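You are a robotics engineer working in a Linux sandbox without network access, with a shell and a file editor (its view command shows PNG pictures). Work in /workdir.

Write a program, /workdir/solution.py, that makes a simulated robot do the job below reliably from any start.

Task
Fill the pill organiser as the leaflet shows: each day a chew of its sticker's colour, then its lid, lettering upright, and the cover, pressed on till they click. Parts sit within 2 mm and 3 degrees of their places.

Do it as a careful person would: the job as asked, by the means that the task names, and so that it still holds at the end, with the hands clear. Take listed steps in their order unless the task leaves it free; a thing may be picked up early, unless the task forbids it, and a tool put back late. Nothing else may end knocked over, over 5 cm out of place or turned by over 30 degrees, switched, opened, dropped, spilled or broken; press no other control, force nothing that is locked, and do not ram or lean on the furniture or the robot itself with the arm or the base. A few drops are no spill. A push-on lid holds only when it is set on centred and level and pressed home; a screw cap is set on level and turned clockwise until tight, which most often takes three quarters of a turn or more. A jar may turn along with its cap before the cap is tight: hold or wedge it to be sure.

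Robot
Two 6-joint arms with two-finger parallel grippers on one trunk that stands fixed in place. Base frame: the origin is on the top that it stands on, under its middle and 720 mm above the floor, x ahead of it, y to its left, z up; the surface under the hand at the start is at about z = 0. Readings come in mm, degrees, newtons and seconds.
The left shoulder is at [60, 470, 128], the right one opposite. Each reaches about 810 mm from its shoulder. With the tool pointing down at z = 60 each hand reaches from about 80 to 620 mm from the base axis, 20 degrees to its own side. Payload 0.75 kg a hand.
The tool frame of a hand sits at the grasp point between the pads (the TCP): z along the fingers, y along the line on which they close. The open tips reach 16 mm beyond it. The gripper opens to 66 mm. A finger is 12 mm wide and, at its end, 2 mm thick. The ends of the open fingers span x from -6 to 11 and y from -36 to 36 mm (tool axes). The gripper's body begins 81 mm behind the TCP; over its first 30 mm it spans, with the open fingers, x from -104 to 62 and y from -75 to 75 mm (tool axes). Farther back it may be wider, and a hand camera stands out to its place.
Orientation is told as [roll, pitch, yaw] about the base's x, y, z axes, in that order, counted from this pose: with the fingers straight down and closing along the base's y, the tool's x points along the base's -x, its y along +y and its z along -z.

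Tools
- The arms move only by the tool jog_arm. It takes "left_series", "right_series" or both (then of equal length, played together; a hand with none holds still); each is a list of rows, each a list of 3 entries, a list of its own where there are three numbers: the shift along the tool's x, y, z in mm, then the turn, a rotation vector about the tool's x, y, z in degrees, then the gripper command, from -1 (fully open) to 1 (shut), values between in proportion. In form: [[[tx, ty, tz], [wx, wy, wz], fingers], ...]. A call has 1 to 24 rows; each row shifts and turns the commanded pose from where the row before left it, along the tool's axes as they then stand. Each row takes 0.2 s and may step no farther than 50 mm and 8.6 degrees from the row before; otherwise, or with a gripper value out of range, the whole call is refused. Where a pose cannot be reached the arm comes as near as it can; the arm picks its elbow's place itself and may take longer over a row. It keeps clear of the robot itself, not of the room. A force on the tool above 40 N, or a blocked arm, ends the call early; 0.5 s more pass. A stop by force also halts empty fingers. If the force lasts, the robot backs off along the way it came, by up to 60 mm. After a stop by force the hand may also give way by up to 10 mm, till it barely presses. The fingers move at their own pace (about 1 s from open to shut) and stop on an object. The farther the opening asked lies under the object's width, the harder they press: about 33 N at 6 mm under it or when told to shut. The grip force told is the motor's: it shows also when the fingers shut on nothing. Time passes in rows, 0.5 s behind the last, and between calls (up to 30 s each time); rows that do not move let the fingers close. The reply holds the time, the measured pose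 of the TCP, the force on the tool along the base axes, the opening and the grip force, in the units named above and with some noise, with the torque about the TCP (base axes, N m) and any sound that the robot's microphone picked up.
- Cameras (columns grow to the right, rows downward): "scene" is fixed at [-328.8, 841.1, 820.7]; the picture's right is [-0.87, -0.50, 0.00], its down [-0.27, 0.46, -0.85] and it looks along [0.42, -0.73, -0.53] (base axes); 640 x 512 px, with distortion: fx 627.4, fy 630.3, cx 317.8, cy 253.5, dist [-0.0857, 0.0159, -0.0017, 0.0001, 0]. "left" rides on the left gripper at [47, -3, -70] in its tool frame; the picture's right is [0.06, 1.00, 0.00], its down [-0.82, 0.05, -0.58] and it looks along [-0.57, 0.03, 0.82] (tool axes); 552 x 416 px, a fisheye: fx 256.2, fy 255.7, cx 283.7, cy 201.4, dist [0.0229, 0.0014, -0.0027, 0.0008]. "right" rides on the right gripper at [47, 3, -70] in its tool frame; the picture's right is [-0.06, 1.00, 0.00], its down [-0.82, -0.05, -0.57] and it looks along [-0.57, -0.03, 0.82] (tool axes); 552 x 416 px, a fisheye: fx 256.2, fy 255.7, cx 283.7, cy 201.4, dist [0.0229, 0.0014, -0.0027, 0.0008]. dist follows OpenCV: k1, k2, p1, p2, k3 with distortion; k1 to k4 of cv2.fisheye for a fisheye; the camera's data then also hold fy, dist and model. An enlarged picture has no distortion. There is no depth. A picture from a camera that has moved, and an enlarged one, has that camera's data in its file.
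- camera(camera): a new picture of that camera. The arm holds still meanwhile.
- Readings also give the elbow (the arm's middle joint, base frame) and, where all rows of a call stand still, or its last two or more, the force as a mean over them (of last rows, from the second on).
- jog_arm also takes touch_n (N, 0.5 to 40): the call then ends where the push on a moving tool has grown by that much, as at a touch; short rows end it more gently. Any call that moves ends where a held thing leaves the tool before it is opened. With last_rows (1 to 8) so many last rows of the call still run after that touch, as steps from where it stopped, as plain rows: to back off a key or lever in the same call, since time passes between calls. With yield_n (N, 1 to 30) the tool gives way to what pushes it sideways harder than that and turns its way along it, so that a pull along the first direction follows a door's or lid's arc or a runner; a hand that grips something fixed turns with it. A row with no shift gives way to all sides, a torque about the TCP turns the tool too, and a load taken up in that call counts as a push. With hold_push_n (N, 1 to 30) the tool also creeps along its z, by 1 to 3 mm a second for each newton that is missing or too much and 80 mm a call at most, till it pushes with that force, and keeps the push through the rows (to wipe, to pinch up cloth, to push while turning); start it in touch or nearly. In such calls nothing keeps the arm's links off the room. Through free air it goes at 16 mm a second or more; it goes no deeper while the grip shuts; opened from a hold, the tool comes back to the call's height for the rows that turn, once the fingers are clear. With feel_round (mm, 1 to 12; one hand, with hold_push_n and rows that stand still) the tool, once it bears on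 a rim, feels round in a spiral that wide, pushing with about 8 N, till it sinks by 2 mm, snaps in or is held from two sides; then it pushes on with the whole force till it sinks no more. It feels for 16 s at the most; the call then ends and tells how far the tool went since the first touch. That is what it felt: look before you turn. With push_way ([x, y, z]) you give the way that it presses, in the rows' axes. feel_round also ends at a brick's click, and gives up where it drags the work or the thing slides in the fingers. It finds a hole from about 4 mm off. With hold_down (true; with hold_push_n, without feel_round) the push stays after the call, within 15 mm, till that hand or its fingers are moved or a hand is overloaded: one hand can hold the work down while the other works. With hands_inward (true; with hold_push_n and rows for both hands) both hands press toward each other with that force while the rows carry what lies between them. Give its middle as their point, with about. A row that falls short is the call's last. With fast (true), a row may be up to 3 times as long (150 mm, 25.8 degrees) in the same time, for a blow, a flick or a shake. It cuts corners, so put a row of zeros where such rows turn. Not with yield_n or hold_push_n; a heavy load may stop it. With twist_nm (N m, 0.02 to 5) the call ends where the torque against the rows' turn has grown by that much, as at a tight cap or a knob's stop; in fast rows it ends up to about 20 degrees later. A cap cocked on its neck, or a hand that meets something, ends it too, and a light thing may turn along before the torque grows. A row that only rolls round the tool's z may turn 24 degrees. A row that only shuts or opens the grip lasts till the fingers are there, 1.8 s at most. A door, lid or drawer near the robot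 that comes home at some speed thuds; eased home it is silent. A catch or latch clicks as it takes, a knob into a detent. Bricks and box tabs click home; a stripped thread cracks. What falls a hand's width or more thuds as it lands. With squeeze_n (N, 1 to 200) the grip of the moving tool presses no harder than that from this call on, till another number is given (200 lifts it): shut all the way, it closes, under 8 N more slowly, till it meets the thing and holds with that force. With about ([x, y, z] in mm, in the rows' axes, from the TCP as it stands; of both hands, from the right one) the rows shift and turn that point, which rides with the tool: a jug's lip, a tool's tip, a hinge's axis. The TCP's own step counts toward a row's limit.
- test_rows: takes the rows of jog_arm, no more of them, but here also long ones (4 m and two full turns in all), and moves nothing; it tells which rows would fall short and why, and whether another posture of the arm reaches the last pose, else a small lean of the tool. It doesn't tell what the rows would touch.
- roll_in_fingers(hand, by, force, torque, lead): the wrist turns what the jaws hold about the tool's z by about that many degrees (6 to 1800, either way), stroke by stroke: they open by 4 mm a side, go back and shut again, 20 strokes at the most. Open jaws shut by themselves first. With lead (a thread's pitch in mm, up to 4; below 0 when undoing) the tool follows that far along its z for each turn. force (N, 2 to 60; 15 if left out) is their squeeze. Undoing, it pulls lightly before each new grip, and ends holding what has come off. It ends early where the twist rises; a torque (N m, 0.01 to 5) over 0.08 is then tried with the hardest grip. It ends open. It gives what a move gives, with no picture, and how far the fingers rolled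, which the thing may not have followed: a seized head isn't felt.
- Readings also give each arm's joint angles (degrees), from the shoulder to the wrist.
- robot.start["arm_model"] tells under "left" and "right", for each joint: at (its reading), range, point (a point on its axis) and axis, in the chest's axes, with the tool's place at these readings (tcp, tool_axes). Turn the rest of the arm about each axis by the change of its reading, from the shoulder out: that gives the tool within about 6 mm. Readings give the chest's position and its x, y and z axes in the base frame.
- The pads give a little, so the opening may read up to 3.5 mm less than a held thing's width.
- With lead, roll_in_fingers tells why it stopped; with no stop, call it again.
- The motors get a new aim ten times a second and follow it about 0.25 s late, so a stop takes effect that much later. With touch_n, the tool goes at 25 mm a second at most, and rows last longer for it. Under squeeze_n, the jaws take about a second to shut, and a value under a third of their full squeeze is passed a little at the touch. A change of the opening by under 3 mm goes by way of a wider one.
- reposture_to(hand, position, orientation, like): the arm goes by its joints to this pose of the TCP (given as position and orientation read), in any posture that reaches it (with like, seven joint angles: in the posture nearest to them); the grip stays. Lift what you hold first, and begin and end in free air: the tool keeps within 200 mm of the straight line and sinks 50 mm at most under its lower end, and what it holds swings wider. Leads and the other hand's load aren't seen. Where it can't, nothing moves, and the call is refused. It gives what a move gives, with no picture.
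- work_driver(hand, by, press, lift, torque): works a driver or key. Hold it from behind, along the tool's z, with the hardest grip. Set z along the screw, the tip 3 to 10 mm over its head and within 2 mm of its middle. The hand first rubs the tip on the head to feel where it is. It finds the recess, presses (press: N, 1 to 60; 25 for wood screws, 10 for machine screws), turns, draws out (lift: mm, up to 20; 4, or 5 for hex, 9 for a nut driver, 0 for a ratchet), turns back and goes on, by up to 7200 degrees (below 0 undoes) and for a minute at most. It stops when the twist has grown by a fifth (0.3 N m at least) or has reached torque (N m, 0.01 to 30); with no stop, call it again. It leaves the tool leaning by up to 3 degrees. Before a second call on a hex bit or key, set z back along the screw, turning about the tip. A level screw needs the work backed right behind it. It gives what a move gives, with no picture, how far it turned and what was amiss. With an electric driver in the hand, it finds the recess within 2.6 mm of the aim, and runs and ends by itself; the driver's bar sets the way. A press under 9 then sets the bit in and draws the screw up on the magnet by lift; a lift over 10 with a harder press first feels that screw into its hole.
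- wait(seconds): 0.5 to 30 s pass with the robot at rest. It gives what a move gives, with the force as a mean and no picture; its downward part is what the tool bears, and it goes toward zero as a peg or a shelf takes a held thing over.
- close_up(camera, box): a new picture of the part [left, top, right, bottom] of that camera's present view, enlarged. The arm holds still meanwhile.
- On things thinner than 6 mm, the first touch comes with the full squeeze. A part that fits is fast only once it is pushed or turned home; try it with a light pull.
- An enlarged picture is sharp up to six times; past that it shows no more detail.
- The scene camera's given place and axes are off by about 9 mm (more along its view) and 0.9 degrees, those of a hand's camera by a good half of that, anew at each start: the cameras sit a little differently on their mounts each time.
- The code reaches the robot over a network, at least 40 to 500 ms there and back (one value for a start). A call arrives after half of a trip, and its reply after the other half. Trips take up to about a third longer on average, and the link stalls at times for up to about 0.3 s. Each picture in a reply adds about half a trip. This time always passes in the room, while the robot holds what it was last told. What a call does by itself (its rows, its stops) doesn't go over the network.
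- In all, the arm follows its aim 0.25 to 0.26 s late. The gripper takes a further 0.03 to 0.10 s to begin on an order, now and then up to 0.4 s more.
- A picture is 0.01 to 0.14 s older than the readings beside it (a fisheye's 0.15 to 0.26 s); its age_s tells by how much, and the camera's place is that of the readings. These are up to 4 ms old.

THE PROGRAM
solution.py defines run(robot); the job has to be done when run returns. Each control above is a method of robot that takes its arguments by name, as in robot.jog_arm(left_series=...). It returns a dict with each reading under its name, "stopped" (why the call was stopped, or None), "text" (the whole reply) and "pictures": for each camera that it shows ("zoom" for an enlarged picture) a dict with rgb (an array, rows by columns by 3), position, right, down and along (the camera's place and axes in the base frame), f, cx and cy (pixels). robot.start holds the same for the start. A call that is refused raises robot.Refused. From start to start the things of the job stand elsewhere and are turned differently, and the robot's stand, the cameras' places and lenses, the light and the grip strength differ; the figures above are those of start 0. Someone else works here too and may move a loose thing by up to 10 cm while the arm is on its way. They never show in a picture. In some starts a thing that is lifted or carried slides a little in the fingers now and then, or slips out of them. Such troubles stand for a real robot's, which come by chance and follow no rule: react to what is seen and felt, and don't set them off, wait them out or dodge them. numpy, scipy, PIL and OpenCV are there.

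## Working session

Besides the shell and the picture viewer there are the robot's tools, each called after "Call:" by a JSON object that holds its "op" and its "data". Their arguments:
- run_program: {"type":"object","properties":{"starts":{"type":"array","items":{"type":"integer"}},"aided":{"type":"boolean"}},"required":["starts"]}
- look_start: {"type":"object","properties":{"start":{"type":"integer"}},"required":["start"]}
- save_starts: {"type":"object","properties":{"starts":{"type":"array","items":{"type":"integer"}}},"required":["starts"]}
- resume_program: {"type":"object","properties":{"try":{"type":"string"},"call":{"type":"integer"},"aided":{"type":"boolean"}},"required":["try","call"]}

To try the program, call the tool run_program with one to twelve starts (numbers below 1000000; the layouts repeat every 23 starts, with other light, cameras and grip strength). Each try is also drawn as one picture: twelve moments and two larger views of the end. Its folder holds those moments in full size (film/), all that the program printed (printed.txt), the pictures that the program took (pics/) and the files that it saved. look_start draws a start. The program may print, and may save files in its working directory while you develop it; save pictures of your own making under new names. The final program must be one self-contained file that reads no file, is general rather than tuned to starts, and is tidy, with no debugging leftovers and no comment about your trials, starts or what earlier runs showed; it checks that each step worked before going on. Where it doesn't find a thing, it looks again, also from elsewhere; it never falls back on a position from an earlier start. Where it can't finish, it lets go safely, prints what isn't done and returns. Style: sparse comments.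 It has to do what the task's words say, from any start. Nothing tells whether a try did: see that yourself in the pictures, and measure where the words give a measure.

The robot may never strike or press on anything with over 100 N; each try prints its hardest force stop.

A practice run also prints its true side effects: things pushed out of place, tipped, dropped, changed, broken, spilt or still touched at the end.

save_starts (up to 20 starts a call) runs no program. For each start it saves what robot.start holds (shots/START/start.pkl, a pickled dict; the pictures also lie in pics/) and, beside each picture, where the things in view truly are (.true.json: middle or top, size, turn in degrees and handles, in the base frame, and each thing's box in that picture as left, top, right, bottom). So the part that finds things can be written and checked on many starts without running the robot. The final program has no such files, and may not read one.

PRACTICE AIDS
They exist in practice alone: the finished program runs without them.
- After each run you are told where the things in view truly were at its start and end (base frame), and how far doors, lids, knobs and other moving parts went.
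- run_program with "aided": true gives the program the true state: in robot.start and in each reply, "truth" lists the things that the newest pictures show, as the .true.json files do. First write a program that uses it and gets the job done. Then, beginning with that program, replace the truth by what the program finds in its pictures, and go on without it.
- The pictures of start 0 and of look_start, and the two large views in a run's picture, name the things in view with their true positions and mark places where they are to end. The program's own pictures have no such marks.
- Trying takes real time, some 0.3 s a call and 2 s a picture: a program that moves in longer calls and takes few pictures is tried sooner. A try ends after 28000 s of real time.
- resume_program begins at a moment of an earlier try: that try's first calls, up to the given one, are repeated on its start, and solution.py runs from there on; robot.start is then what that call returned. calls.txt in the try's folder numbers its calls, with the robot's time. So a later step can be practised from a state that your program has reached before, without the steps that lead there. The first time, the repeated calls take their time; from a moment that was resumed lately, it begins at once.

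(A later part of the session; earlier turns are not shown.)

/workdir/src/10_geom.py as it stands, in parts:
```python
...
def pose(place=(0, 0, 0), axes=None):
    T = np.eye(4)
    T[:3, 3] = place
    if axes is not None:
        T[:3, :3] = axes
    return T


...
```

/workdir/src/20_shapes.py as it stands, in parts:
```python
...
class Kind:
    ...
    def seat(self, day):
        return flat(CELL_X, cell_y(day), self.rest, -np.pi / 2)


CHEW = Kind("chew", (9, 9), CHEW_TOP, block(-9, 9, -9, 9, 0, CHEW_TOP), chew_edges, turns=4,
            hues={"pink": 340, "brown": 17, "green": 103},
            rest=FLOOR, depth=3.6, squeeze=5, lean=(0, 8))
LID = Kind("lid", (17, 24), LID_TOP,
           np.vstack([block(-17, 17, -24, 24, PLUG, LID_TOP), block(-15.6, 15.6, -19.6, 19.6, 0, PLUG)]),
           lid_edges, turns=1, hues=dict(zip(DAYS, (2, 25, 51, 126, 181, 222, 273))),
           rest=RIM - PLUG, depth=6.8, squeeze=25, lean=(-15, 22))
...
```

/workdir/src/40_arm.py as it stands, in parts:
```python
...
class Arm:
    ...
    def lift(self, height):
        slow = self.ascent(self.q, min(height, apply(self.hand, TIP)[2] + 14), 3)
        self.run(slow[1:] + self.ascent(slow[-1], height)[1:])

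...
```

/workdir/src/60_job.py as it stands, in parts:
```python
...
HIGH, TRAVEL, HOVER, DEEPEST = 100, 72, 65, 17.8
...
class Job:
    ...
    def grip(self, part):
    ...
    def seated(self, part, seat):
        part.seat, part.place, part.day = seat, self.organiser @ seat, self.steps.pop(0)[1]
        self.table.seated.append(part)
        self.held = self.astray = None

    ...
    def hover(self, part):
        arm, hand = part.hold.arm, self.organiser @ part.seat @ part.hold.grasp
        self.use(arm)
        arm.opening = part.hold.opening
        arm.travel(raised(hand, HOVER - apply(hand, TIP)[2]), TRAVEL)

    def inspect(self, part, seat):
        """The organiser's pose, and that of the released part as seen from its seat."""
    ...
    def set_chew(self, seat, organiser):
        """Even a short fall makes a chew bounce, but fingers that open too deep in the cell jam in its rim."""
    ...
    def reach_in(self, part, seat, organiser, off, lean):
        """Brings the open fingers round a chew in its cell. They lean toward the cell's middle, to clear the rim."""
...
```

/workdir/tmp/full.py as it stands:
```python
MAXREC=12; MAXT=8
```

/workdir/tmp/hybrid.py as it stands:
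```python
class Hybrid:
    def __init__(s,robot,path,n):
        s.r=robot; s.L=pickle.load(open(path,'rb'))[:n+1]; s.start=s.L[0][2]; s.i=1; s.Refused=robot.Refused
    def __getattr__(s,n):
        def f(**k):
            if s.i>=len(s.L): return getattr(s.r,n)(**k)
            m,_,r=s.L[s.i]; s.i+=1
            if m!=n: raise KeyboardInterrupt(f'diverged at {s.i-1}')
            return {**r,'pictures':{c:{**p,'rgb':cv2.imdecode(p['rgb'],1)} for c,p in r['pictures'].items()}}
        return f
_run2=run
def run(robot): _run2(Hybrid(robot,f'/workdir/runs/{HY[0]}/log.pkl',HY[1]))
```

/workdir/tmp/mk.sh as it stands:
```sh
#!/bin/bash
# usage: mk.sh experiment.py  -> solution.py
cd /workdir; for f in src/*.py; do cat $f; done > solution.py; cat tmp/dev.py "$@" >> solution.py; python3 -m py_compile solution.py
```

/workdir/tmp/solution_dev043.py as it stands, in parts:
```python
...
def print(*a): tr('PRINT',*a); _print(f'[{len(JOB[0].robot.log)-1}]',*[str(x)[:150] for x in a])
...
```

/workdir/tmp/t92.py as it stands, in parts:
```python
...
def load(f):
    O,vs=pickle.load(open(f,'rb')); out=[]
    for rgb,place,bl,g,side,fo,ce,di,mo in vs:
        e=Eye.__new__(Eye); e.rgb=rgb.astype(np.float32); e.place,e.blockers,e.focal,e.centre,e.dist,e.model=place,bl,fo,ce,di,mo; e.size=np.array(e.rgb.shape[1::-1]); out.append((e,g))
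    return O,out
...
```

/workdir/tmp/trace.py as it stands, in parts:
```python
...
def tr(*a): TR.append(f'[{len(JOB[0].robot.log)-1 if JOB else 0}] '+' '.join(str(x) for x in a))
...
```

```bash
cd /workdir && awk -F'[][]' '$2>=670' runs/054_start93/trace.txt | cut -c1-170 | grep -v "  org\|measure"; python3 - <<'E'
import pickle
L=pickle.load(open('runs/054_start93/log.pkl','rb'))
for i in range(672,len(L)):
    n,k,r=L[i]; s='right' if 'right_series' in k else 'left'
    if n=='jog_arm': print(i,{a:b for a,b in k.items() if 'series' not in a and a!='push_way'},len(k.get(s+'_series',[])),r.get('clock'),r.get(s+'_position'),r.get(s+'_contact_force'),r.get(s+'_mean force'),r.get(s+'_finger_gap'),r.get('heard'),str(r.get('stopped'))[30:70])
E
```

```text
[671]   settle 0.49
[674]   EVENT None stopped in row 1 (right hand): the force on the tool changed by as much as was asked; the commanded pose now lies on the row's lin
[674]   SNAP True clear cover [-1.2  0.1  1.4  0.  -0.1  0. ]
[674] DONE cover 3
[675]   fingers 66.0 gap 65.9 moved [ 0.  -0.  -0.1 -0.   0.  -0.3] elbow 85
[678]   fingers 0.0 gap 0.0 moved [-0.4 -0.3  2.4  0.2 -0.1  0.2] elbow 84
[680]   settle 0.21
[681]   EVENT snap None
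[682]   EVENT None stopped in row 4 (right hand): the force on the tool changed by as much as was asked; the commanded pose now lies on the row's lin
[683] PUSHED clear cover 8 8
[684]   fingers 3.2 gap 4.1 moved [ 0.1 -0.  -0.3 -0.   0.  -0. ] elbow 83
[686] PRINT The organiser is filled and closed.
672 {} 16 1063.0 [330.5, -87.1, 53.0] [-5.4, -9.7, 0.3] None 54.6 None 
673 {'hold_push_n': 3} 3 1094.2 [331.2, -85.4, 52.2] [-1.4, -0.7, 9.0] [-1.19, -1.21, 5.24] 54.6 None 
674 {'touch_n': 1} 12 1095.1 [330.8, -85.7, 51.7] [-2.3, -2.7, 0.1] None 54.6 None  the force on the tool changed by as muc
675 {} 2 1096.3 [330.8, -85.7, 51.8] [-0.7, -1.6, -0.4] [-1.36, -2.18, -0.54] 65.9 None 
676 {} 9 1098.8 [332.0, -84.5, 78.2] [0.3, 0.7, -5.2] None 65.9 None 
677 {} 6 1100.6 [329.3, -87.5, 78.1] [0.2, 1.4, 3.5] None 65.9 None 
678 {} 2 1102.4 [329.0, -87.9, 75.7] [-0.7, 0.3, 1.5] [-0.57, -0.39, 2.63] 0.0 None 
679 {} 5 1104.1 [330.2, -85.8, 68.6] [0.1, 0.5, 3.5] None 0.0 None 
680 {} 5 1105.7 [330.2, -85.8, 66.5] [-1.1, -0.1, 1.2] None 0.0 None 
681 {'hold_push_n': 13} 3 1107.0 [330.6, -84.5, 63.4] [-3.0, -3.4, 19.6] [-1.42, -1.25, 9.99] 0.0 snap 
682 {'touch_n': 8} 12 1108.4 [329.8, -86.4, 64.1] [-4.2, -7.9, -1.8] None 0.0 None  the force on the tool changed by as muc
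683 {} 9 1110.8 [331.6, -84.5, 78.4] [5.2, 7.7, -2.3] None 0.0 None 
684 {} 2 1112.0 [331.6, -84.4, 78.7] [3.0, 4.2, -3.3] [3.21, 4.83, -3.11] 4.1 None 
685 {} 10 1114.7 [332.1, -85.0, 123.8] [3.3, 4.1, -3.4] None 65.9 None 
686 {} 17 1118.7 [309.5, -423.1, 249.8] [6.6, 2.6, 2.5] None 65.9 None 
```

```bash
cd /workdir && cat > tmp/x.py <<'E'
HY=('049_start100',598)
_att1=Job.attempt; DONE=[]
def _a2(s,kind,day):
    if kind is LID and day==3 and not DONE:
        DONE.append(1)
        for d,o in ((3,(-2.5,2,0)),(6,(3,-3,0))):
            part=[p for p in s.table.seated if p.kind is CHEW and p.day==d][0]; seat=part.seat
            s.hover(part); org,off=s.inspect(part,seat); org,off=s.reach_in(part,seat,org,off,.05)
            part.place=org@seat@off; s.grip(part); s.set_chew(seat@pose(o),org); s.arm.lift(HOVER); s.inspect(part,seat); s.astray=None
        s.shaken=[part for part in s.table.seated if (LID, part.day) in s.steps]; tr('SHAKEN',len(s.shaken)); return
    if kind is LID and day==3:
        s.table.seated.sort(key=lambda p:(p.kind is LID,p.day))
    if kind is LID and day==4: raise KeyboardInterrupt
    _att1(s,kind,day)
Job.attempt=_a2
E
tmp/mk.sh tmp/trace.py tmp/audit.py tmp/hybrid.py tmp/x.py
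```

```text
(no output)
```

Call:
{"op": "resume_program", "data": {"try": "049_start100", "call": 598, "aided": true}}

```text
start 100: the program ran to its end; ended at 1334 s after 203 calls; force stops 0; side effects: none; picture: runs/055_start100/film.png
truly, at the start (base frame, mm): calcium chew middle [230.0, -111.0, 7.0], turned -171.0 degrees; iron chew middle [312.0, 162.0, 7.0], turned 37.0 degrees; calcium chew middle [388.0, 117.0, 7.0], turned 177.0 degrees; zinc chew middle [367.0, 230.0, 7.0], turned 111.0 degrees; iron chew middle [278.0, 325.0, 7.0], turned -101.0 degrees; calcium chew middle [314.0, 276.0, 7.0], turned 58.0 degrees; zinc chew middle [505.0, 290.0, 7.0], turned -150.0 degrees; monday lid middle [126.0, -293.0, 8.0], turned -13.0 degrees; tuesday lid middle [476.0, -279.0, 8.0], turned 75.0 degrees; wednesday lid middle [369.0, -417.0, 8.0], turned -24.0 degrees; thursday lid middle [497.0, -208.0, 8.0], turned 139.0 degrees; friday lid middle [142.0, -160.0, 8.0], turned 8.0 degrees; saturday lid middle [258.0, -304.0, 8.0], turned 30.0 degrees; sunday lid middle [225.0, -161.0, 8.0], turned 4.0 degrees; organiser cover middle [469.0, 2.0, 13.0], turned -79.0 degrees; pill organiser middle [318.0, -40.0, 20.0], turned -90.0 degrees
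truly, at the end (base frame, mm): calcium chew middle [330.0, -112.0, 16.0], turned -89.0 degrees; iron chew middle [329.0, -75.0, 16.0], turned 0.0 degrees; zinc chew middle [330.0, -147.0, 16.0], turned 180.0 degrees; monday lid middle [329.0, 69.0, 37.0], turned -90.0 degrees; tuesday lid middle [330.0, 33.0, 37.0], turned -90.0 degrees; wednesday lid middle [330.0, -3.0, 37.0], turned -89.0 degrees; thursday lid middle [330.0, -39.0, 37.0], turned -89.0 degrees; friday lid middle [142.0, -160.0, 8.0], turned 8.0 degrees; saturday lid middle [258.0, -304.0, 8.0], turned 30.0 degrees; sunday lid middle [225.0, -161.0, 8.0], turned 4.0 degrees; organiser cover middle [469.0, 2.0, 13.0], turned -79.0 degrees; pill organiser middle [318.0, -39.0, 20.0], turned -90.0 degrees; price ticket middle [230.0, 442.0, 29.0], turned -90.0 degrees; lane divider middle [377.0, 421.0, 30.0], turned -90.0 degrees; lane divider middle [377.0, 457.0, 30.0], turned -90.0 degrees; price ticket middle [230.0, 354.0, 29.0], turned -90.0 degrees
line 2129, in run
    job.work()
    ~~~~~~~~^^
  File "solution.py", line 2242, in work
    try: _work(s)
         ~~~~~^^^
  File "solution.py", line 2109, in work
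    self.attempt(*self.steps[0])
    ~~~~~~~~~~~~^^^^^^^^^^^^^^^^
  File "solution.py", line 2313, in _a2
    if kind is LID and day==4: raise KeyboardInterrupt
                               ^^^^^^^^^^^^^^^^^^^^^^^
KeyboardInterrupt

i0:1.6/0.4 c0:1.8/0.4 i0:1.6/0.3 i0:0.3/0.4 c0:0.2/0.6 i1:0.2/0.0 c1:0.4/0.0 i2:0.8/0.1 c2:0.9/0.0 i3:1.1/0.3 i3:1.7/0.0 c3:1.8/0.0 i3:1.7/0.2 i3:1.0/0.8 c3:1.1/0.7 i4:0.8/0.0 c4:0.7/0.0 i5:0.6/0.5 c5:0.9/0.6 i6:0.6/0.2 c6:0.3/0.2 c3:0.5/0.6 i3:0.4/0.6 c3:3.2/0.1 c6:0.3/0.3 i6:0.3/0.3 c6:3.1/0.1 c3:3.2/0.2 c3:3.2/0.2 i3:3.1/0.3 i3:0.4/0.1 c3:0.6/0.1 c4:0.5/0.1 c4:0.5/0.1 c5:0.7/0.2 c5:0.8/0.3 c6:3.2/0.1 c6:3.2/0.1 i6:3.4/0.1 i6:0.2/0.3 c6:0.5/0.3 left 4 calls 802 clock 1334.0 real 482 MB 537
```

```bash
cd /workdir && awk -F'[][]' '$2>=612' runs/055_start100/trace.txt | cut -c1-170 | grep -v "  org\|measure\|settle\|to_floor\|fingers"
```

```text
[612]   EVENT None stopped in row 4 (right hand): the force on the tool changed by as much as was asked; the commanded pose now lies on the row's lin
[613] PUSHED Wednesday lid 3 3
[616]   letter 1.00 [-0.2 -0.2 -0.7 -0.   0.9  0.6]
[616] SEEN green chew 3 [-0.4 -0.2  0.   0.   0.   0.6] truth [-0.4 -0.  16. ] yaw 1 tilt 0
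[618]   letter 0.99 [-0.3 -0.  -0.4 -0.1  0.5  0.6]
[618]   seen green chew 3 [-0.4 -0.1  0.   0.   0.   0.6] truth [-0.4 -0.  16. ] yaw 1 tilt 0
[624]   EVENT pop None
[625] REACHED IN 21.4
[626]   grip green chew 17.8 [ 0.9  0.  -1.9  0.  -0.9  0. ]
[636]   letter 0.99 [0.  0.3 0.3 0.5 0.5 0.1]
[636]   on seat [-1.  -1.4  0.4  0.5  1.6  0.1]
[643]   letter 0.99 [-0.1 -0.   0.2 -0.3 -0.1 -0.3]
[643]   on seat [-0.3  0.7  2.4 -1.8 -0.3 -0.6]
[645]   letter 0.99 [ 0.1  0.  -0.4  0.4 -0.2  0.1]
[645]   on seat [-0.6  0.4  1.  -1.4 -0.4  0.4]
[648]   letter 0.99 [-3.1  0.6 -0.2 -0.   0.8  0.1]
[648] SEEN green chew 3 [-3.2  0.6  0.   0.   0.   0.1] truth [-3.4  1.  16. ] yaw 1 tilt 0
[651]   letter 1.00 [-0.3  0.3  0.1 -0.  -0.   0.3]
[651] SEEN green chew 6 [-0.2  0.3  0.   0.   0.   0.3] truth [-0.3  0.  16. ] yaw 0 tilt 0
[653]   letter 0.99 [-0.2  0.3  0.4  0.2 -0.2  0.3]
[653]   seen green chew 6 [-0.   0.3  0.   0.   0.   0.3] truth [-0.3  0.  16. ] yaw 0 tilt 0
[659] REACHED IN 19.4
[660]   grip green chew 17.7 [-0.1  0.  -0.2  0.   0.   0. ]
[665]   letter 0.97 [-0.   0.2  0.  -1.3 -0.4  0.1]
[665]   on seat [-1.3  1.5  1.8 -0.4 -0.6  0.2]
[667]   letter 0.97 [ 0.   0.   0.  -0.5 -0.1 -0.1]
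[667]   on seat [-0.5  0.6  1.3 -1.1 -0.8 -0. ]
[669]   letter 0.97 [-0.1  0.   0.2 -0.6  0.1  0.1]
[669]   on seat [-0.4  0.3  0.5 -1.7 -0.6  0.1]
[672]   letter 0.99 [ 2.4 -2.2 -0.4 -0.2  0.3  0.1]
[672] SEEN green chew 6 [ 2.2 -2.2  0.   0.   0.   0.1] truth [ 1.7 -2.  16. ] yaw 0 tilt 0
[672] SHAKEN 4
[676] SEEN Wednesday lid 2 [-1.2 -0.6  0.   0.   0.   0.4] truth [-1.  0. 38.] yaw 0 tilt 0
[685]   EVENT snap None
[686]   EVENT None stopped in row 4 (right hand): the force on the tool changed by as much as was asked; the commanded pose now lies on the row's lin
[687] PUSHED Wednesday lid 3 3
[690]   letter 1.00 [-3.1  0.6 -0.1  0.1  0.6  0.2]
[690] SEEN green chew 3 [-3.1  0.6  0.   0.   0.   0.2] truth [-3.4  1.  16. ] yaw 1 tilt 0
[692]   letter 1.00 [-3.1  0.6 -0.   0.1  0.8  0.2]
[692] SEEN green chew 3 [-3.2  0.6  0.   0.   0.   0.2] truth [-3.4  1.  16. ] yaw 1 tilt 0
[694]   letter 0.99 [-3.   0.8 -0.  -0.3  0.3  0.3]
[694]   seen green chew 3 [-3.   0.7  0.   0.   0.   0.3] truth [-3.4 -0.  16. ] yaw 1 tilt 0
[703] REACHED IN 19.2
[704]   grip green chew 17.6 [-0.   0.   0.2  0.   0.2  0. ]
[714]   letter 0.99 [-0.1  0.5  0.2 -1.2 -0.   0.5]
[714]   on seat [-0.5  1.9  2.3 -2.7 -3.   0.6]
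[716]   letter 1.00 [-0.  -0.1  0.4  0.1  0.8 -0.4]
[716]   on seat [-0.3  0.9  0.4 -0.1 -0.4 -0.3]
[721]   letter 1.00 [-0.  -0.   0.  -0.1  0.4  0. ]
[721]   on seat [-0.6 -0.3  0.5 -0.5  0.4  0. ]
[723]   letter 1.00 [-0.5 -0.1  0.2  0.1 -0.1 -0.1]
[723]   seen green chew 3 [-0.4 -0.1  0.   0.   0.  -0.1] truth [-0.4 -0.  16. ] yaw 0 tilt 0
[725]   letter 1.00 [-0.6 -0.2 -0.1  0.1  0.3 -0.1]
[725] SEEN green chew 3 [-0.6 -0.2  0.   0.   0.  -0.1] truth [-0.4 -0.  16. ] yaw 0 tilt 0
[725] DONE chew 3
[728]   letter 0.99 [ 0.1  0.5 -0.1 -0.3 -0.1  0.1]
[728] SEEN brown chew 4 [0.1 0.5 0.  0.  0.  0.1] truth [-0.3 -0.  16. ] yaw 0 tilt 0
[730]   letter 0.99 [ 0.1  0.5 -0.2 -0.2 -0.2  0.1]
[730] SEEN brown chew 4 [0.1 0.5 0.  0.  0.  0.1] truth [-0.3 -0.  16. ] yaw 0 tilt 0
[730] DONE chew 4
[732]   letter 0.95 [-0.6 -0.5 -0.  -0.  -0.1  0.2]
[732] SEEN pink chew 5 [-0.6 -0.5  0.   0.   0.   0.2] truth [-0.3 -1.  16. ] yaw 0 tilt 0
[734]   letter 0.94 [-0.6 -0.5  0.  -0.  -0.1  0.3]
[734] SEEN pink chew 5 [-0.6 -0.5  0.   0.   0.   0.3] truth [-0.3 -1.  16. ] yaw 0 tilt 0
[734] DONE chew 5
[737]   letter 0.99 [ 2.3 -2.2 -0.1 -0.3  0.   0.1]
[737] SEEN green chew 6 [ 2.2 -2.2  0.   0.   0.   0.1] truth [ 1.7 -2.  16. ] yaw 0 tilt 0
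[738]   letter 0.99 [ 2.2 -2.2 -0.1 -0.3 -0.   0.1]
[738] SEEN green chew 6 [ 2.2 -2.2  0.   0.   0.   0.1] truth [ 1.7 -2.  16. ] yaw 0 tilt 0
[740]   letter 0.99 [ 2.4 -2.4  0.1 -0.2 -0.2  0.1]
[740]   seen green chew 6 [ 2.5 -2.4  0.   0.   0.   0.1] truth [ 1.7 -2.  16. ] yaw 0 tilt 0
[751] REACHED IN 19.5
[752]   grip green chew 18.1 [-0.5  0.   0.   0.   1.7  0. ]
[757]   letter 0.96 [ 0.4 -0.1 -0.4  1.3 -0.1 -0.5]
[757]   on seat [ 0.6  0.1  0.2 -0.9 -2.2 -0.5]
[759]   letter 0.99 [-0.2  0.2  0.2  0.1 -0.4 -0.3]
[759]   seen green chew 6 [-0.1  0.2  0.   0.   0.  -0.3] truth [-0.3  1.  16. ] yaw 0 tilt 0
[761]   letter 1.00 [-0.3  0.3 -0.3  0.1  0.1 -0.3]
[761] SEEN green chew 6 [-0.4  0.3  0.   0.   0.  -0.3] truth [-0.3  1.  16. ] yaw 0 tilt 0
[761] DONE chew 6
[764] AUDIT 3 3 green chew last [ 0.2 -0.2] top [ 0.3 -0.6] 0.96 yaw 0.9 truth [1. 0.] [317.0, -39.0] cam [ -1.7  -0.8 149.2]
[767] AUDIT 3 4 brown chew last [-0.5  0.4] top [-0.5  0.2] 0.91 yaw 0.4 truth [0. 0.] [317.0, -39.0] cam [ -1.3  -1.8 151.2]
[771] AUDIT 3 5 pink chew last [ 0.5 -0.2] top [ 0.4 -0.4] 0.78 yaw 0.8 truth [1. 0.] [317.0, -39.0] cam [ -0.9  -0.5 148.9]
[774] AUDIT 3 6 green chew last [0.3 0.1] top [0.1 0.5] 0.96 yaw -0.6 truth [1. 0.] [317.0, -39.0] cam [ -0.5  -0.7 148.7]
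[774] PLAN Thursday lid right (np.False_, 0) [ 495.8 -210.8  138.4] -> [329.8 -42.6  29.  -90.5]
[790]   grip Thursday lid 47.1 [ 0.6  0.  -0.3  0.   0.5  0. ]
[793]   on seat [ 0.4  0.7 15.5  1.2 -0.4 -0.2]
[797]   SNAP True Thursday lid [ 0.2 -0.1  0.7  0.1 -0.2  0.4]
[797] DONE lid 3
[801] SEEN Thursday lid 3 [ 0.5 -0.2  0.   0.   0.   0.3] truth [ 0.  0. 37.] yaw 1 tilt 0
```

```bash
cd /workdir && mkdir -p old/src055 && cp src/*.py old/src055/ && tmp/mk.sh tmp/trace.py tmp/full.py && df -h /workdir | tail -1 && du -sh runs
```

```text
/dev/vda        252G   15G   67G  19% /
13G	runs
```

Call:
{"op": "run_program", "data": {"starts": [101,102,103,104,105,106,107,108,109,110], "aided": true}}

```text
start 101: the program ran to its end; ended at 1191 s after 660 calls; force stops 0; side effects: none; picture: runs/056_start101/film.png
truly, at the start (base frame, mm): calcium chew middle [224.0, 197.0, 7.0], turned -154.0 degrees; iron chew middle [246.0, 102.0, 7.0], turned 116.0 degrees; calcium chew middle [190.0, -102.0, 7.0], turned -95.0 degrees; zinc chew middle [412.0, 180.0, 7.0], turned -151.0 degrees; iron chew middle [146.0, 180.0, 7.0], turned 135.0 degrees; calcium chew middle [231.0, -46.0, 7.0], turned 152.0 degrees; zinc chew middle [372.0, 97.0, 7.0], turned 92.0 degrees; monday lid middle [200.0, -313.0, 8.0], turned -123.0 degrees; tuesday lid middle [375.0, -488.0, 8.0], turned 127.0 degrees; wednesday lid middle [117.0, -229.0, 8.0], turned 169.0 degrees; thursday lid middle [297.0, -392.0, 8.0], turned 106.0 degrees; friday lid middle [219.0, -211.0, 8.0], turned -90.0 degrees; saturday lid middle [459.0, -362.0, 8.0], turned 57.0 degrees; sunday lid middle [347.0, -301.0, 8.0], turned -73.0 degrees; organiser cover middle [448.0,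 -29.0, 13.0], turned -95.0 degrees; pill organiser middle [318.0, -90.0, 20.0], turned -90.0 degrees
truly, at the end (base frame, mm): zinc chew middle [331.0, -196.0, 16.0], turned -90.0 degrees; monday lid middle [331.0, 19.0, 37.0], turned -90.0 degrees; tuesday lid middle [331.0, -17.0, 37.0], turned -90.0 degrees; wednesday lid middle [331.0, -53.0, 37.0], turned -90.0 degrees; thursday lid middle [331.0, -89.0, 37.0], turned -90.0 degrees; friday lid middle [331.0, -125.0, 37.0], turned -90.0 degrees; saturday lid middle [331.0, -161.0, 37.0], turned -91.0 degrees; sunday lid middle [331.0, -197.0, 37.0], turned -90.0 degrees; organiser cover middle [331.0, -89.0, 35.0], turned -90.0 degrees; lane divider middle [377.0, 407.0, 30.0], turned -90.0 degrees; lane divider middle [377.0, 443.0, 30.0], turned -90.0 degrees; price ticket middle [230.0, 392.0, 29.0], turned -90.0 degrees; lane divider middle [377.0, 371.0, 30.0], turned -90.0 degrees; price ticket middle [230.0, 480.0, 29.0], turned -90.0 degrees; ticket holder middle [230.0, 392.0, 8.0], turned -90.0 degrees; divider holder middle [377.0, 425.0, 10.0], turned -90.0 degrees
[660] The organiser is filled and closed.
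i0:0.6/0.1 c0:0.4/0.2 i1:0.9/0.4 i1:1.9/0.1 c1:2.2/0.2 i1:2.0/0.0 i1:0.7/0.2 c1:0.4/0.0 i2:0.9/0.3 i2:0.4/0.0 c2:0.7/0.2 i3:0.5/0.2 c3:0.4/0.1 i4:0.6/0.1 c4:0.7/0.1 i5:0.7/0.4 c5:0.6/0.3 i6:0.5/0.2 c6:0.9/0.4 left 0 calls 661 clock 1191.2 real 1442 MB 417

start 102: the program ran to its end; ended at 834 s after 560 calls; force stops 0; side effects: none; picture: runs/056_start102/film.png
truly, at the start (base frame, mm): calcium chew middle [85.0, 24.0, 7.0], turned -144.0 degrees; iron chew middle [343.0, 165.0, 7.0], turned 122.0 degrees; calcium chew middle [436.0, 190.0, 7.0], turned 79.0 degrees; zinc chew middle [99.0, 127.0, 7.0], turned -49.0 degrees; iron chew middle [341.0, 248.0, 7.0], turned -61.0 degrees; calcium chew middle [93.0, 220.0, 7.0], turned 116.0 degrees; zinc chew middle [140.0, 40.0, 7.0], turned -52.0 degrees; monday lid middle [439.0, -386.0, 8.0], turned 56.0 degrees; tuesday lid middle [307.0, -487.0, 8.0], turned 9.0 degrees; wednesday lid middle [37.0, -98.0, 8.0], turned -116.0 degrees; thursday lid middle [124.0, -43.0, 8.0], turned -157.0 degrees; friday lid middle [172.0, -321.0, 8.0], turned 172.0 degrees; saturday lid middle [138.0, -149.0, 8.0], turned 163.0 degrees; sunday lid middle [351.0, -280.0, 8.0], turned -169.0 degrees; organiser cover middle [433.0, -32.0, 13.0], turned -92.0 degrees; pill organiser middle [268.0, -40.0, 20.0], turned -90.0 degrees
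truly, at the end (base frame, mm): iron chew middle [282.0, -75.0, 16.0], turned -92.0 degrees; monday lid middle [281.0, 69.0, 37.0], turned -90.0 degrees; tuesday lid middle [281.0, 33.0, 37.0], turned -90.0 degrees; wednesday lid middle [281.0, -3.0, 37.0], turned -90.0 degrees; thursday lid middle [281.0, -39.0, 37.0], turned -90.0 degrees; friday lid middle [281.0, -75.0, 37.0], turned -90.0 degrees; saturday lid middle [281.0, -111.0, 37.0], turned -90.0 degrees; sunday lid middle [281.0, -147.0, 37.0], turned -90.0 degrees; organiser cover middle [281.0, -39.0, 35.0], turned -90.0 degrees; lane divider middle [327.0, 421.0, 30.0], turned -90.0 degrees; lane divider middle [327.0, 457.0, 30.0], turned -90.0 degrees; lane divider middle [327.0, 493.0, 30.0], turned -90.0 degrees; divider holder middle [327.0, 475.0, 10.0], turned -90.0 degrees; price ticket middle [180.0, 442.0, 29.0], turned -90.0 degrees; price ticket middle [180.0, 354.0, 29.0], turned -90.0 degrees; ticket holder middle [180.0, 442.0, 8.0], turned -90.0 degrees
[374] Trying again: the Tuesday lid is not where it was
[560] The organiser is filled and closed.
i0:0.5/0.1 c0:0.8/0.2 i1:0.6/0.2 c1:0.4/0.1 i2:0.6/0.1 c2:0.8/0.3 i3:0.7/0.3 c3:0.9/0.0 i4:0.8/0.5 c4:1.0/0.9 i5:0.9/0.3 c5:1.0/0.4 i6:0.2/0.1 c6:0.4/0.1 left 0 calls 561 clock 834.4 real 1184 MB 381

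start 103: the program ran to its end; ended at 1228 s after 697 calls; force stops 0; side effects: none; picture: runs/056_start103/film.png
truly, at the start (base frame, mm): calcium chew middle [258.0, 93.0, 7.0], turned 9.0 degrees; iron chew middle [201.0, -30.0, 7.0], turned 97.0 degrees; calcium chew middle [367.0, 202.0, 7.0], turned 170.0 degrees; zinc chew middle [117.0, 107.0, 7.0], turned 48.0 degrees; iron chew middle [168.0, 13.0, 7.0], turned 94.0 degrees; calcium chew middle [293.0, -299.0, 7.0], turned 138.0 degrees; zinc chew middle [315.0, 166.0, 7.0], turned -65.0 degrees; monday lid middle [201.0, -543.0, 8.0], turned -46.0 degrees; tuesday lid middle [280.0, -413.0, 8.0], turned 104.0 degrees; wednesday lid middle [388.0, -285.0, 8.0], turned 121.0 degrees; thursday lid middle [383.0, -553.0, 8.0], turned -120.0 degrees; friday lid middle [207.0, -243.0, 8.0], turned -91.0 degrees; saturday lid middle [154.0, -301.0, 8.0], turned 179.0 degrees; sunday lid middle [356.0, -352.0, 8.0], turned -95.0 degrees; organiser cover middle [420.0, -60.0, 13.0], turned -97.0 degrees; pill organiser middle [318.0, -90.0, 20.0], turned -90.0 degrees
truly, at the end (base frame, mm): calcium chew middle [331.0, -53.0, 16.0], turned 179.0 degrees; iron chew middle [330.0, -126.0, 16.0], turned 0.0 degrees; calcium chew middle [330.0, 18.0, 16.0], turned 0.0 degrees; zinc chew middle [331.0, -89.0, 16.0], turned -180.0 degrees; iron chew middle [331.0, -18.0, 16.0], turned 180.0 degrees; calcium chew middle [331.0, -162.0, 16.0], turned -91.0 degrees; zinc chew middle [330.0, -198.0, 16.0], turned 179.0 degrees; monday lid middle [331.0, 19.0, 37.0], turned -90.0 degrees; tuesday lid middle [330.0, -17.0, 37.0], turned -91.0 degrees; wednesday lid middle [330.0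, -53.0, 37.0], turned -90.0 degrees; thursday lid middle [330.0, -89.0, 37.0], turned -90.0 degrees; friday lid middle [330.0, -125.0, 37.0], turned -90.0 degrees; saturday lid middle [330.0, -161.0, 37.0], turned -90.0 degrees; sunday lid middle [330.0, -197.0, 37.0], turned -90.0 degrees; organiser cover middle [330.0, -89.0, 35.0], turned -90.0 degrees; price ticket middle [230.0, 392.0, 29.0], turned -90.0 degrees
[697] The organiser is filled and closed.
i0:1.0/0.5 i0:0.3/0.1 c0:0.4/0.1 i1:0.9/0.1 c1:1.1/0.1 i1:1.0/0.3 i1:1.0/0.7 c1:1.3/0.4 i1:1.1/0.5 i1:1.0/0.1 c1:1.2/0.2 i2:0.2/0.7 c2:0.2/0.5 i3:0.1/0.0 c3:0.2/0.0 i4:0.6/0.3 c4:0.8/0.3 i5:1.5/0.3 i5:0.3/0.9 c5:0.5/0.3 i6:0.7/0.4 c6:0.2/0.8 left 0 calls 698 clock 1228.0 real 1511 MB 438

start 104: the program ran to its end; ended at 1867 s after 945 calls; force stops 0; side effects: none; picture: runs/056_start104/film.png
truly, at the start (base frame, mm): calcium chew middle [485.0, -36.0, 7.0], turned -35.0 degrees; iron chew middle [231.0, -192.0, 7.0], turned -112.0 degrees; calcium chew middle [479.0, 150.0, 7.0], turned 156.0 degrees; zinc chew middle [259.0, 152.0, 7.0], turned 116.0 degrees; iron chew middle [392.0, 124.0, 7.0], turned 86.0 degrees; calcium chew middle [186.0, 159.0, 7.0], turned -52.0 degrees; zinc chew middle [178.0, -117.0, 7.0], turned -145.0 degrees; monday lid middle [354.0, -439.0, 8.0], turned 14.0 degrees; tuesday lid middle [193.0, -461.0, 8.0], turned -69.0 degrees; wednesday lid middle [48.0, -275.0, 8.0], turned -40.0 degrees; thursday lid middle [195.0, -369.0, 8.0], turned 37.0 degrees; friday lid middle [411.0, -393.0, 8.0], turned -1.0 degrees; saturday lid middle [395.0, -305.0, 8.0], turned -14.0 degrees; sunday lid middle [164.0, -258.0, 8.0], turned -28.0 degrees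; organiser cover middle [424.0, -82.0, 13.0], turned -90.0 degrees; pill organiser middle [318.0, -90.0, 20.0], turned -90.0 degrees
truly, at the end (base frame, mm): monday lid middle [331.0, 19.0, 37.0], turned -90.0 degrees; tuesday lid middle [331.0, -17.0, 37.0], turned -90.0 degrees; wednesday lid middle [331.0, -53.0, 37.0], turned -90.0 degrees; thursday lid middle [331.0, -89.0, 37.0], turned -90.0 degrees; friday lid middle [331.0, -125.0, 37.0], turned -90.0 degrees; saturday lid middle [331.0, -161.0, 37.0], turned -90.0 degrees; sunday lid middle [331.0, -197.0, 36.0], turned -90.0 degrees; organiser cover middle [331.0, -89.0, 35.0], turned -90.0 degrees; price ticket middle [230.0, 392.0, 29.0], turned -90.0 degrees; lane divider middle [377.0, 443.0, 30.0], turned -90.0 degrees; lane divider middle [377.0, 407.0, 30.0], turned -90.0 degrees; price ticket middle [230.0, 480.0, 29.0], turned -90.0 degrees; lane divider middle [377.0, 479.0, 30.0], turned -90.0 degrees; lane divider middle [377.0, 371.0, 30.0], turned -90.0 degrees; ticket holder middle [230.0, 392.0, 8.0], turned -90.0 degrees; divider holder middle [377.0, 425.0, 10.0], turned -90.0 degrees
[240] Trying again: the pink chew has shifted in the fingers
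[649] Trying again: the Wednesday lid is not where it was
[945] The organiser is filled and closed.
i0:0.7/0.5 c0:1.5/0.4 i0:1.7/0.3 i0:1.6/0.6 c0:1.0/0.9 i1:0.2/0.5 c1:0.2/0.3 i2:0.3/1.7 i2:1.2/3.0 c2:1.5/0.9 i2:0.9/0.2 i2:0.3/0.8 c2:0.5/0.9 i3:3.2/1.3 c3:3.5/1.0 i3:3.2/0.6 i3:1.2/0.3 i3:0.6/0.9 c3:1.1/0.6 i4:0.3/0.5 c4:0.4/0.5 i5:0.1/0.6 c5:0.5/0.6 i6:0.7/0.1 c6:1.1/0.2 i6:0.9/0.1 i6:0.1/0.0 c6:0.3/0.2 c0:1.0/0.7 c0:1.0/0.8 c1:0.4/0.4 c1:0.4/0.4 left 0 calls 946 clock 1867.0 real 2191 MB 589

start 105: the program ran to its end; ended at 1202 s after 745 calls; force stops 0; side effects: none; picture: runs/056_start105/film.png
truly, at the start (base frame, mm): calcium chew middle [423.0, 374.0, 7.0], turned -25.0 degrees; iron chew middle [234.0, 93.0, 7.0], turned 67.0 degrees; calcium chew middle [403.0, 211.0, 7.0], turned 148.0 degrees; zinc chew middle [192.0, 108.0, 7.0], turned -95.0 degrees; iron chew middle [451.0, 160.0, 7.0], turned -119.0 degrees; calcium chew middle [167.0, 144.0, 7.0], turned 105.0 degrees; zinc chew middle [168.0, 211.0, 7.0], turned -11.0 degrees; monday lid middle [302.0, -441.0, 8.0], turned -108.0 degrees; tuesday lid middle [271.0, -228.0, 8.0], turned -156.0 degrees; wednesday lid middle [182.0, -103.0, 8.0], turned -158.0 degrees; thursday lid middle [217.0, -21.0, 8.0], turned 114.0 degrees; friday lid middle [220.0, -343.0, 8.0], turned -122.0 degrees; saturday lid middle [467.0, -414.0, 8.0], turned -115.0 degrees; sunday lid middle [378.0, -367.0, 8.0], turned -119.0 degrees; organiser cover middle [448.0, -71.0, 13.0], turned -104.0 degrees; pill organiser middle [318.0, -40.0, 20.0], turned -90.0 degrees
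truly, at the end (base frame, mm): monday lid middle [331.0, 69.0, 37.0], turned -90.0 degrees; tuesday lid middle [331.0, 33.0, 37.0], turned -90.0 degrees; wednesday lid middle [331.0, -3.0, 37.0], turned -90.0 degrees; thursday lid middle [331.0, -39.0, 37.0], turned -90.0 degrees; friday lid middle [331.0, -75.0, 37.0], turned -89.0 degrees; saturday lid middle [331.0, -111.0, 37.0], turned -90.0 degrees; sunday lid middle [331.0, -147.0, 37.0], turned -90.0 degrees; organiser cover middle [331.0, -39.0, 35.0], turned -90.0 degrees; price ticket middle [230.0, 442.0, 29.0], turned -90.0 degrees; lane divider middle [377.0, 421.0, 30.0], turned -90.0 degrees; lane divider middle [377.0, 457.0, 30.0], turned -90.0 degrees; price ticket middle [230.0, 354.0, 29.0], turned -90.0 degrees; lane divider middle [377.0, 493.0, 30.0], turned -90.0 degrees; price ticket middle [230.0, 530.0, 29.0], turned -90.0 degrees; ticket holder middle [230.0, 442.0, 8.0], turned -90.0 degrees; lane divider middle [377.0, 529.0, 30.0], turned -90.0 degrees
[745] The organiser is filled and closed.
i0:0.6/0.4 c0:0.7/0.1 i1:0.3/0.7 c1:0.3/0.7 i2:0.9/0.1 i2:0.8/0.2 c2:0.5/0.0 i3:0.0/0.3 c3:0.2/0.6 i4:1.2/0.1 i4:0.4/0.7 c4:0.6/0.6 i5:0.8/0.6 c5:0.5/1.0 i6:2.7/0.7 i6:0.3/0.1 c6:0.4/0.3 left 0 calls 746 clock 1202.4 real 1522 MB 442

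start 106: the program ran to its end; ended at 1218 s after 764 calls; force stops 0; side effects: none; picture: runs/056_start106/film.png
truly, at the start (base frame, mm): calcium chew middle [374.0, 93.0, 7.0], turned -83.0 degrees; iron chew middle [220.0, 188.0, 7.0], turned -90.0 degrees; calcium chew middle [246.0, 90.0, 7.0], turned -160.0 degrees; zinc chew middle [440.0, 136.0, 7.0], turned -86.0 degrees; iron chew middle [458.0, 180.0, 7.0], turned -137.0 degrees; calcium chew middle [213.0, 42.0, 7.0], turned -63.0 degrees; zinc chew middle [277.0, 143.0, 7.0], turned -152.0 degrees; monday lid middle [314.0, -462.0, 8.0], turned 123.0 degrees; tuesday lid middle [230.0, -322.0, 8.0], turned -176.0 degrees; wednesday lid middle [437.0, -299.0, 8.0], turned -175.0 degrees; thursday lid middle [161.0, -358.0, 8.0], turned -139.0 degrees; friday lid middle [214.0, -109.0, 8.0], turned 79.0 degrees; saturday lid middle [158.0, -254.0, 8.0], turned 47.0 degrees; sunday lid middle [441.0, -393.0, 8.0], turned 159.0 degrees; organiser cover middle [453.0, -86.0, 13.0], turned -101.0 degrees; pill organiser middle [318.0, -90.0, 20.0], turned -90.0 degrees
truly, at the end (base frame, mm): calcium chew middle [330.0, 19.0, 16.0], turned 90.0 degrees; zinc chew middle [330.0, -198.0, 16.0], turned 90.0 degrees; monday lid middle [330.0, 19.0, 37.0], turned -90.0 degrees; tuesday lid middle [330.0, -17.0, 37.0], turned -90.0 degrees; wednesday lid middle [330.0, -53.0, 37.0], turned -90.0 degrees; thursday lid middle [330.0, -89.0, 37.0], turned -90.0 degrees; friday lid middle [330.0, -125.0, 37.0], turned -90.0 degrees; saturday lid middle [330.0, -161.0, 37.0], turned -90.0 degrees; sunday lid middle [329.0, -197.0, 37.0], turned -90.0 degrees; organiser cover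 middle [330.0, -89.0, 35.0], turned -90.0 degrees; price ticket middle [230.0, 392.0, 29.0], turned -90.0 degrees; lane divider middle [377.0, 443.0, 30.0], turned -90.0 degrees; lane divider middle [377.0, 407.0, 30.0], turned -90.0 degrees; price ticket middle [230.0, 480.0, 29.0], turned -90.0 degrees; lane divider middle [377.0, 479.0, 30.0], turned -90.0 degrees; lane divider middle [377.0, 371.0, 30.0], turned -90.0 degrees
[764] The organiser is filled and closed.
i0:1.3/0.1 i0:0.8/0.4 c0:0.6/0.3 i1:0.2/0.1 c1:0.5/0.2 i2:0.2/0.2 c2:0.2/0.1 i3:1.7/0.4 i3:0.5/0.1 c3:0.7/0.1 i4:0.9/0.7 i4:0.8/0.0 c4:1.1/0.2 i5:0.0/0.1 c5:0.2/0.2 i6:0.6/0.0 c6:1.1/0.3 i6:1.0/0.0 i6:0.8/0.3 c6:1.7/0.1 i6:1.6/0.2 i6:0.2/0.0 c6:0.1/0.2 left 0 calls 765 clock 1217.4 real 1540 MB 418

start 107: the program ran to its end; ended at 1249 s after 773 calls; force stops 0; side effects: none; picture: runs/056_start107/film.png
truly, at the start (base frame, mm): calcium chew middle [210.0, 70.0, 7.0], turned 98.0 degrees; iron chew middle [416.0, 275.0, 7.0], turned -81.0 degrees; calcium chew middle [203.0, -16.0, 7.0], turned 20.0 degrees; zinc chew middle [493.0, 254.0, 7.0], turned -47.0 degrees; iron chew middle [510.0, 97.0, 7.0], turned -39.0 degrees; calcium chew middle [107.0, 36.0, 7.0], turned -180.0 degrees; zinc chew middle [187.0, 167.0, 7.0], turned -11.0 degrees; monday lid middle [253.0, -267.0, 8.0], turned -61.0 degrees; tuesday lid middle [219.0, -166.0, 8.0], turned 153.0 degrees; wednesday lid middle [475.0, -328.0, 8.0], turned -104.0 degrees; thursday lid middle [137.0, -227.0, 8.0], turned 80.0 degrees; friday lid middle [353.0, -350.0, 8.0], turned 32.0 degrees; saturday lid middle [163.0, -95.0, 8.0], turned 99.0 degrees; sunday lid middle [175.0, -361.0, 8.0],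 turned -52.0 degrees; organiser cover middle [447.0, -123.0, 13.0], turned -89.0 degrees; pill organiser middle [318.0, -40.0, 20.0], turned -90.0 degrees
truly, at the end (base frame, mm): zinc chew middle [331.0, -146.0, 16.0], turned 180.0 degrees; monday lid middle [331.0, 69.0, 37.0], turned -90.0 degrees; tuesday lid middle [331.0, 33.0, 37.0], turned -90.0 degrees; wednesday lid middle [331.0, -3.0, 37.0], turned -90.0 degrees; thursday lid middle [331.0, -39.0, 37.0], turned -90.0 degrees; friday lid middle [331.0, -75.0, 37.0], turned -90.0 degrees; saturday lid middle [331.0, -111.0, 37.0], turned -90.0 degrees; sunday lid middle [331.0, -147.0, 37.0], turned -90.0 degrees; organiser cover middle [331.0, -39.0, 35.0], turned -90.0 degrees; price ticket middle [230.0, 354.0, 29.0], turned -90.0 degrees; ticket holder middle [230.0, 442.0, 8.0], turned -90.0 degrees; pill organiser middle [319.0, -39.0, 20.0], turned -90.0 degrees
[773] The organiser is filled and closed.
i0:1.3/1.6 c0:1.5/2.8 i0:1.4/2.7 i0:0.6/0.4 c0:0.8/1.0 i1:0.4/0.2 c1:0.5/0.1 i2:0.4/1.2 c2:0.4/0.7 i3:1.5/0.1 c3:0.9/0.4 i4:2.3/0.5 c4:2.6/0.2 i4:2.4/0.6 i4:1.3/0.1 i4:1.2/0.2 i4:0.4/0.1 c4:0.7/0.2 i5:0.4/0.8 c5:0.6/0.6 i6:1.0/0.0 i6:0.5/0.0 c6:0.6/0.1 left 0 calls 774 clock 1248.5 real 1573 MB 428

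start 108: the program ran to its end; ended at 1173 s after 650 calls; force stops 0; side effects: none; picture: runs/056_start108/film.png
truly, at the start (base frame, mm): calcium chew middle [313.0, 199.0, 7.0], turned 11.0 degrees; iron chew middle [448.0, 203.0, 7.0], turned -137.0 degrees; calcium chew middle [142.0, -15.0, 7.0], turned 142.0 degrees; zinc chew middle [191.0, -94.0, 7.0], turned -161.0 degrees; iron chew middle [409.0, 195.0, 7.0], turned -164.0 degrees; calcium chew middle [401.0, 297.0, 7.0], turned 150.0 degrees; zinc chew middle [250.0, 215.0, 7.0], turned 93.0 degrees; monday lid middle [527.0, -459.0, 8.0], turned -126.0 degrees; tuesday lid middle [211.0, -146.0, 8.0], turned 105.0 degrees; wednesday lid middle [372.0, -352.0, 8.0], turned 72.0 degrees; thursday lid middle [249.0, -376.0, 8.0], turned -48.0 degrees; friday lid middle [197.0, -549.0, 8.0], turned 10.0 degrees; saturday lid middle [335.0, -447.0, 8.0], turned -120.0 degrees; sunday lid middle [135.0, -298.0, 8.0], turned -51.0 degrees; organiser cover middle [423.0, -24.0, 13.0], turned 92.0 degrees; pill organiser middle [318.0, -90.0, 20.0], turned -90.0 degrees
truly, at the end (base frame, mm): zinc chew middle [331.0, -199.0, 16.0], turned -89.0 degrees; monday lid middle [331.0, 17.0, 37.0], turned -90.0 degrees; tuesday lid middle [331.0, -19.0, 37.0], turned -90.0 degrees; wednesday lid middle [331.0, -55.0, 37.0], turned -90.0 degrees; thursday lid middle [331.0, -91.0, 37.0], turned -90.0 degrees; friday lid middle [331.0, -127.0, 37.0], turned -90.0 degrees; saturday lid middle [331.0, -163.0, 37.0], turned -90.0 degrees; sunday lid middle [331.0, -199.0, 37.0], turned -90.0 degrees; organiser cover middle [331.0, -91.0, 35.0], turned 90.0 degrees; lane divider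 middle [377.0, 407.0, 30.0], turned -90.0 degrees; lane divider middle [377.0, 443.0, 30.0], turned -90.0 degrees; lane divider middle [377.0, 371.0, 30.0], turned -90.0 degrees; price ticket middle [230.0, 392.0, 29.0], turned -90.0 degrees; price ticket middle [230.0, 480.0, 29.0], turned -90.0 degrees; divider holder middle [377.0, 425.0, 10.0], turned -90.0 degrees; ticket holder middle [230.0, 392.0, 8.0], turned -90.0 degrees
[526] Trying again: the Friday lid lies the other way round
[650] The organiser is filled and closed.
i0:0.4/0.4 c0:0.3/0.1 i1:0.9/1.1 i1:0.5/0.6 c1:0.7/0.0 i2:0.3/1.1 c2:0.2/1.2 i3:0.5/0.4 c3:0.7/0.7 i4:0.7/0.6 c4:1.0/0.8 i5:1.1/0.8 i5:0.4/0.0 c5:0.6/0.8 i6:0.9/0.2 c6:0.6/0.6 left 0 calls 651 clock 1172.9 real 1475 MB 442

start 109: the program ran to its end; ended at 1146 s after 644 calls; force stops 0; side effects: none; picture: runs/056_start109/film.png
truly, at the start (base frame, mm): calcium chew middle [274.0, 104.0, 7.0], turned -148.0 degrees; iron chew middle [154.0, -72.0, 7.0], turned 106.0 degrees; calcium chew middle [222.0, 14.0, 7.0], turned 14.0 degrees; zinc chew middle [446.0, 189.0, 7.0], turned -19.0 degrees; iron chew middle [284.0, 241.0, 7.0], turned -144.0 degrees; calcium chew middle [413.0, 124.0, 7.0], turned 158.0 degrees; zinc chew middle [498.0, 190.0, 7.0], turned -165.0 degrees; monday lid middle [445.0, -285.0, 8.0], turned -96.0 degrees; tuesday lid middle [290.0, -455.0, 8.0], turned -66.0 degrees; wednesday lid middle [147.0, -304.0, 8.0], turned 178.0 degrees; thursday lid middle [125.0, -169.0, 8.0], turned -95.0 degrees; friday lid middle [222.0, -47.0, 8.0], turned -14.0 degrees; saturday lid middle [497.0, -357.0, 8.0], turned 48.0 degrees; sunday lid middle [517.0, -462.0, 8.0], turned -67.0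 degrees; organiser cover middle [442.0, -49.0, 13.0], turned -108.0 degrees; pill organiser middle [318.0, -90.0, 20.0], turned -90.0 degrees
truly, at the end (base frame, mm): zinc chew middle [331.0, -197.0, 16.0], turned 179.0 degrees; monday lid middle [331.0, 19.0, 37.0], turned -90.0 degrees; tuesday lid middle [331.0, -17.0, 37.0], turned -90.0 degrees; wednesday lid middle [331.0, -53.0, 37.0], turned -90.0 degrees; thursday lid middle [331.0, -89.0, 37.0], turned -90.0 degrees; friday lid middle [331.0, -125.0, 37.0], turned -90.0 degrees; saturday lid middle [331.0, -161.0, 37.0], turned -90.0 degrees; sunday lid middle [331.0, -197.0, 37.0], turned -90.0 degrees; organiser cover middle [331.0, -89.0, 35.0], turned -90.0 degrees; price ticket middle [230.0, 392.0, 29.0], turned -90.0 degrees; lane divider middle [377.0, 407.0, 30.0], turned -90.0 degrees; lane divider middle [377.0, 443.0, 30.0], turned -90.0 degrees; price ticket middle [230.0, 480.0, 29.0], turned -90.0 degrees; lane divider middle [377.0, 371.0, 30.0], turned -90.0 degrees; lane divider middle [377.0, 479.0, 30.0], turned -90.0 degrees; ticket holder middle [230.0, 392.0, 8.0], turned -90.0 degrees
[644] The organiser is filled and closed.
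i0:0.5/0.3 c0:0.4/0.4 i1:0.9/0.4 i1:0.4/0.2 c1:0.2/0.2 i2:0.3/0.3 c2:0.3/0.4 i3:2.6/0.4 i3:0.8/0.2 c3:0.6/0.1 i4:0.2/0.4 c4:0.2/0.2 i5:1.0/0.1 c5:0.8/0.4 i6:0.1/0.4 c6:0.3/0.5 left 0 calls 645 clock 1146.1 real 1409 MB 425

start 110: the program ran to its end; ended at 1008 s after 640 calls; force stops 0; side effects: none; picture: runs/056_start110/film.png
truly, at the start (base frame, mm): calcium chew middle [358.0, 72.0, 7.0], turned 85.0 degrees; iron chew middle [402.0, 58.0, 7.0], turned 17.0 degrees; calcium chew middle [159.0, 32.0, 7.0], turned 27.0 degrees; zinc chew middle [98.0, 133.0, 7.0], turned -126.0 degrees; iron chew middle [370.0, 111.0, 7.0], turned 126.0 degrees; calcium chew middle [206.0, 159.0, 7.0], turned -174.0 degrees; zinc chew middle [252.0, 244.0, 7.0], turned -102.0 degrees; monday lid middle [280.0, -474.0, 8.0], turned 102.0 degrees; tuesday lid middle [316.0, -543.0, 8.0], turned -92.0 degrees; wednesday lid middle [336.0, -339.0, 8.0], turned 83.0 degrees; thursday lid middle [442.0, -324.0, 8.0], turned -169.0 degrees; friday lid middle [109.0, -207.0, 8.0], turned -118.0 degrees; saturday lid middle [435.0, -433.0, 8.0], turned 131.0 degrees; sunday lid middle [187.0, -417.0, 8.0], turned 21.0 degrees; organiser cover middle [379.0, -120.0, 13.0], turned -89.0 degrees; lane divider middle [327.0, 321.0, 30.0], turned -90.0 degrees
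truly, at the end (base frame, mm): zinc chew middle [281.0, -247.0, 16.0], turned 180.0 degrees; monday lid middle [281.0, -32.0, 37.0], turned -90.0 degrees; tuesday lid middle [281.0, -68.0, 37.0], turned -90.0 degrees; wednesday lid middle [281.0, -104.0, 37.0], turned -90.0 degrees; thursday lid middle [281.0, -140.0, 37.0], turned -90.0 degrees; friday lid middle [281.0, -176.0, 37.0], turned -90.0 degrees; saturday lid middle [281.0, -212.0, 37.0], turned -90.0 degrees; sunday lid middle [281.0, -248.0, 37.0], turned -90.0 degrees; organiser cover middle [281.0, -140.0, 35.0], turned -90.0 degrees; lane divider middle [327.0, 429.0, 30.0], turned -90.0 degrees; lane divider middle [327.0, 393.0, 30.0], turned -90.0 degrees; lane divider middle [327.0, 357.0, 30.0], turned -90.0 degrees; lane divider middle [327.0, 321.0, 30.0], turned -90.0 degrees; divider holder middle [327.0, 375.0, 10.0], turned -90.0 degrees; price ticket middle [180.0, 430.0, 29.0], turned -90.0 degrees; price ticket middle [180.0, 342.0, 29.0], turned -90.0 degrees
[640] The organiser is filled and closed.
i0:0.7/0.2 c0:0.5/0.4 i1:0.3/0.2 c1:0.3/0.6 i2:0.5/0.7 c2:0.4/1.0 i3:0.5/0.6 c3:0.3/0.6 i4:1.0/0.3 i4:0.4/0.0 c4:0.3/0.1 i5:0.5/0.6 c5:0.2/0.3 i6:0.2/0.7 c6:0.2/0.0 left 0 calls 641 clock 1007.5 real 1327 MB 433
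```

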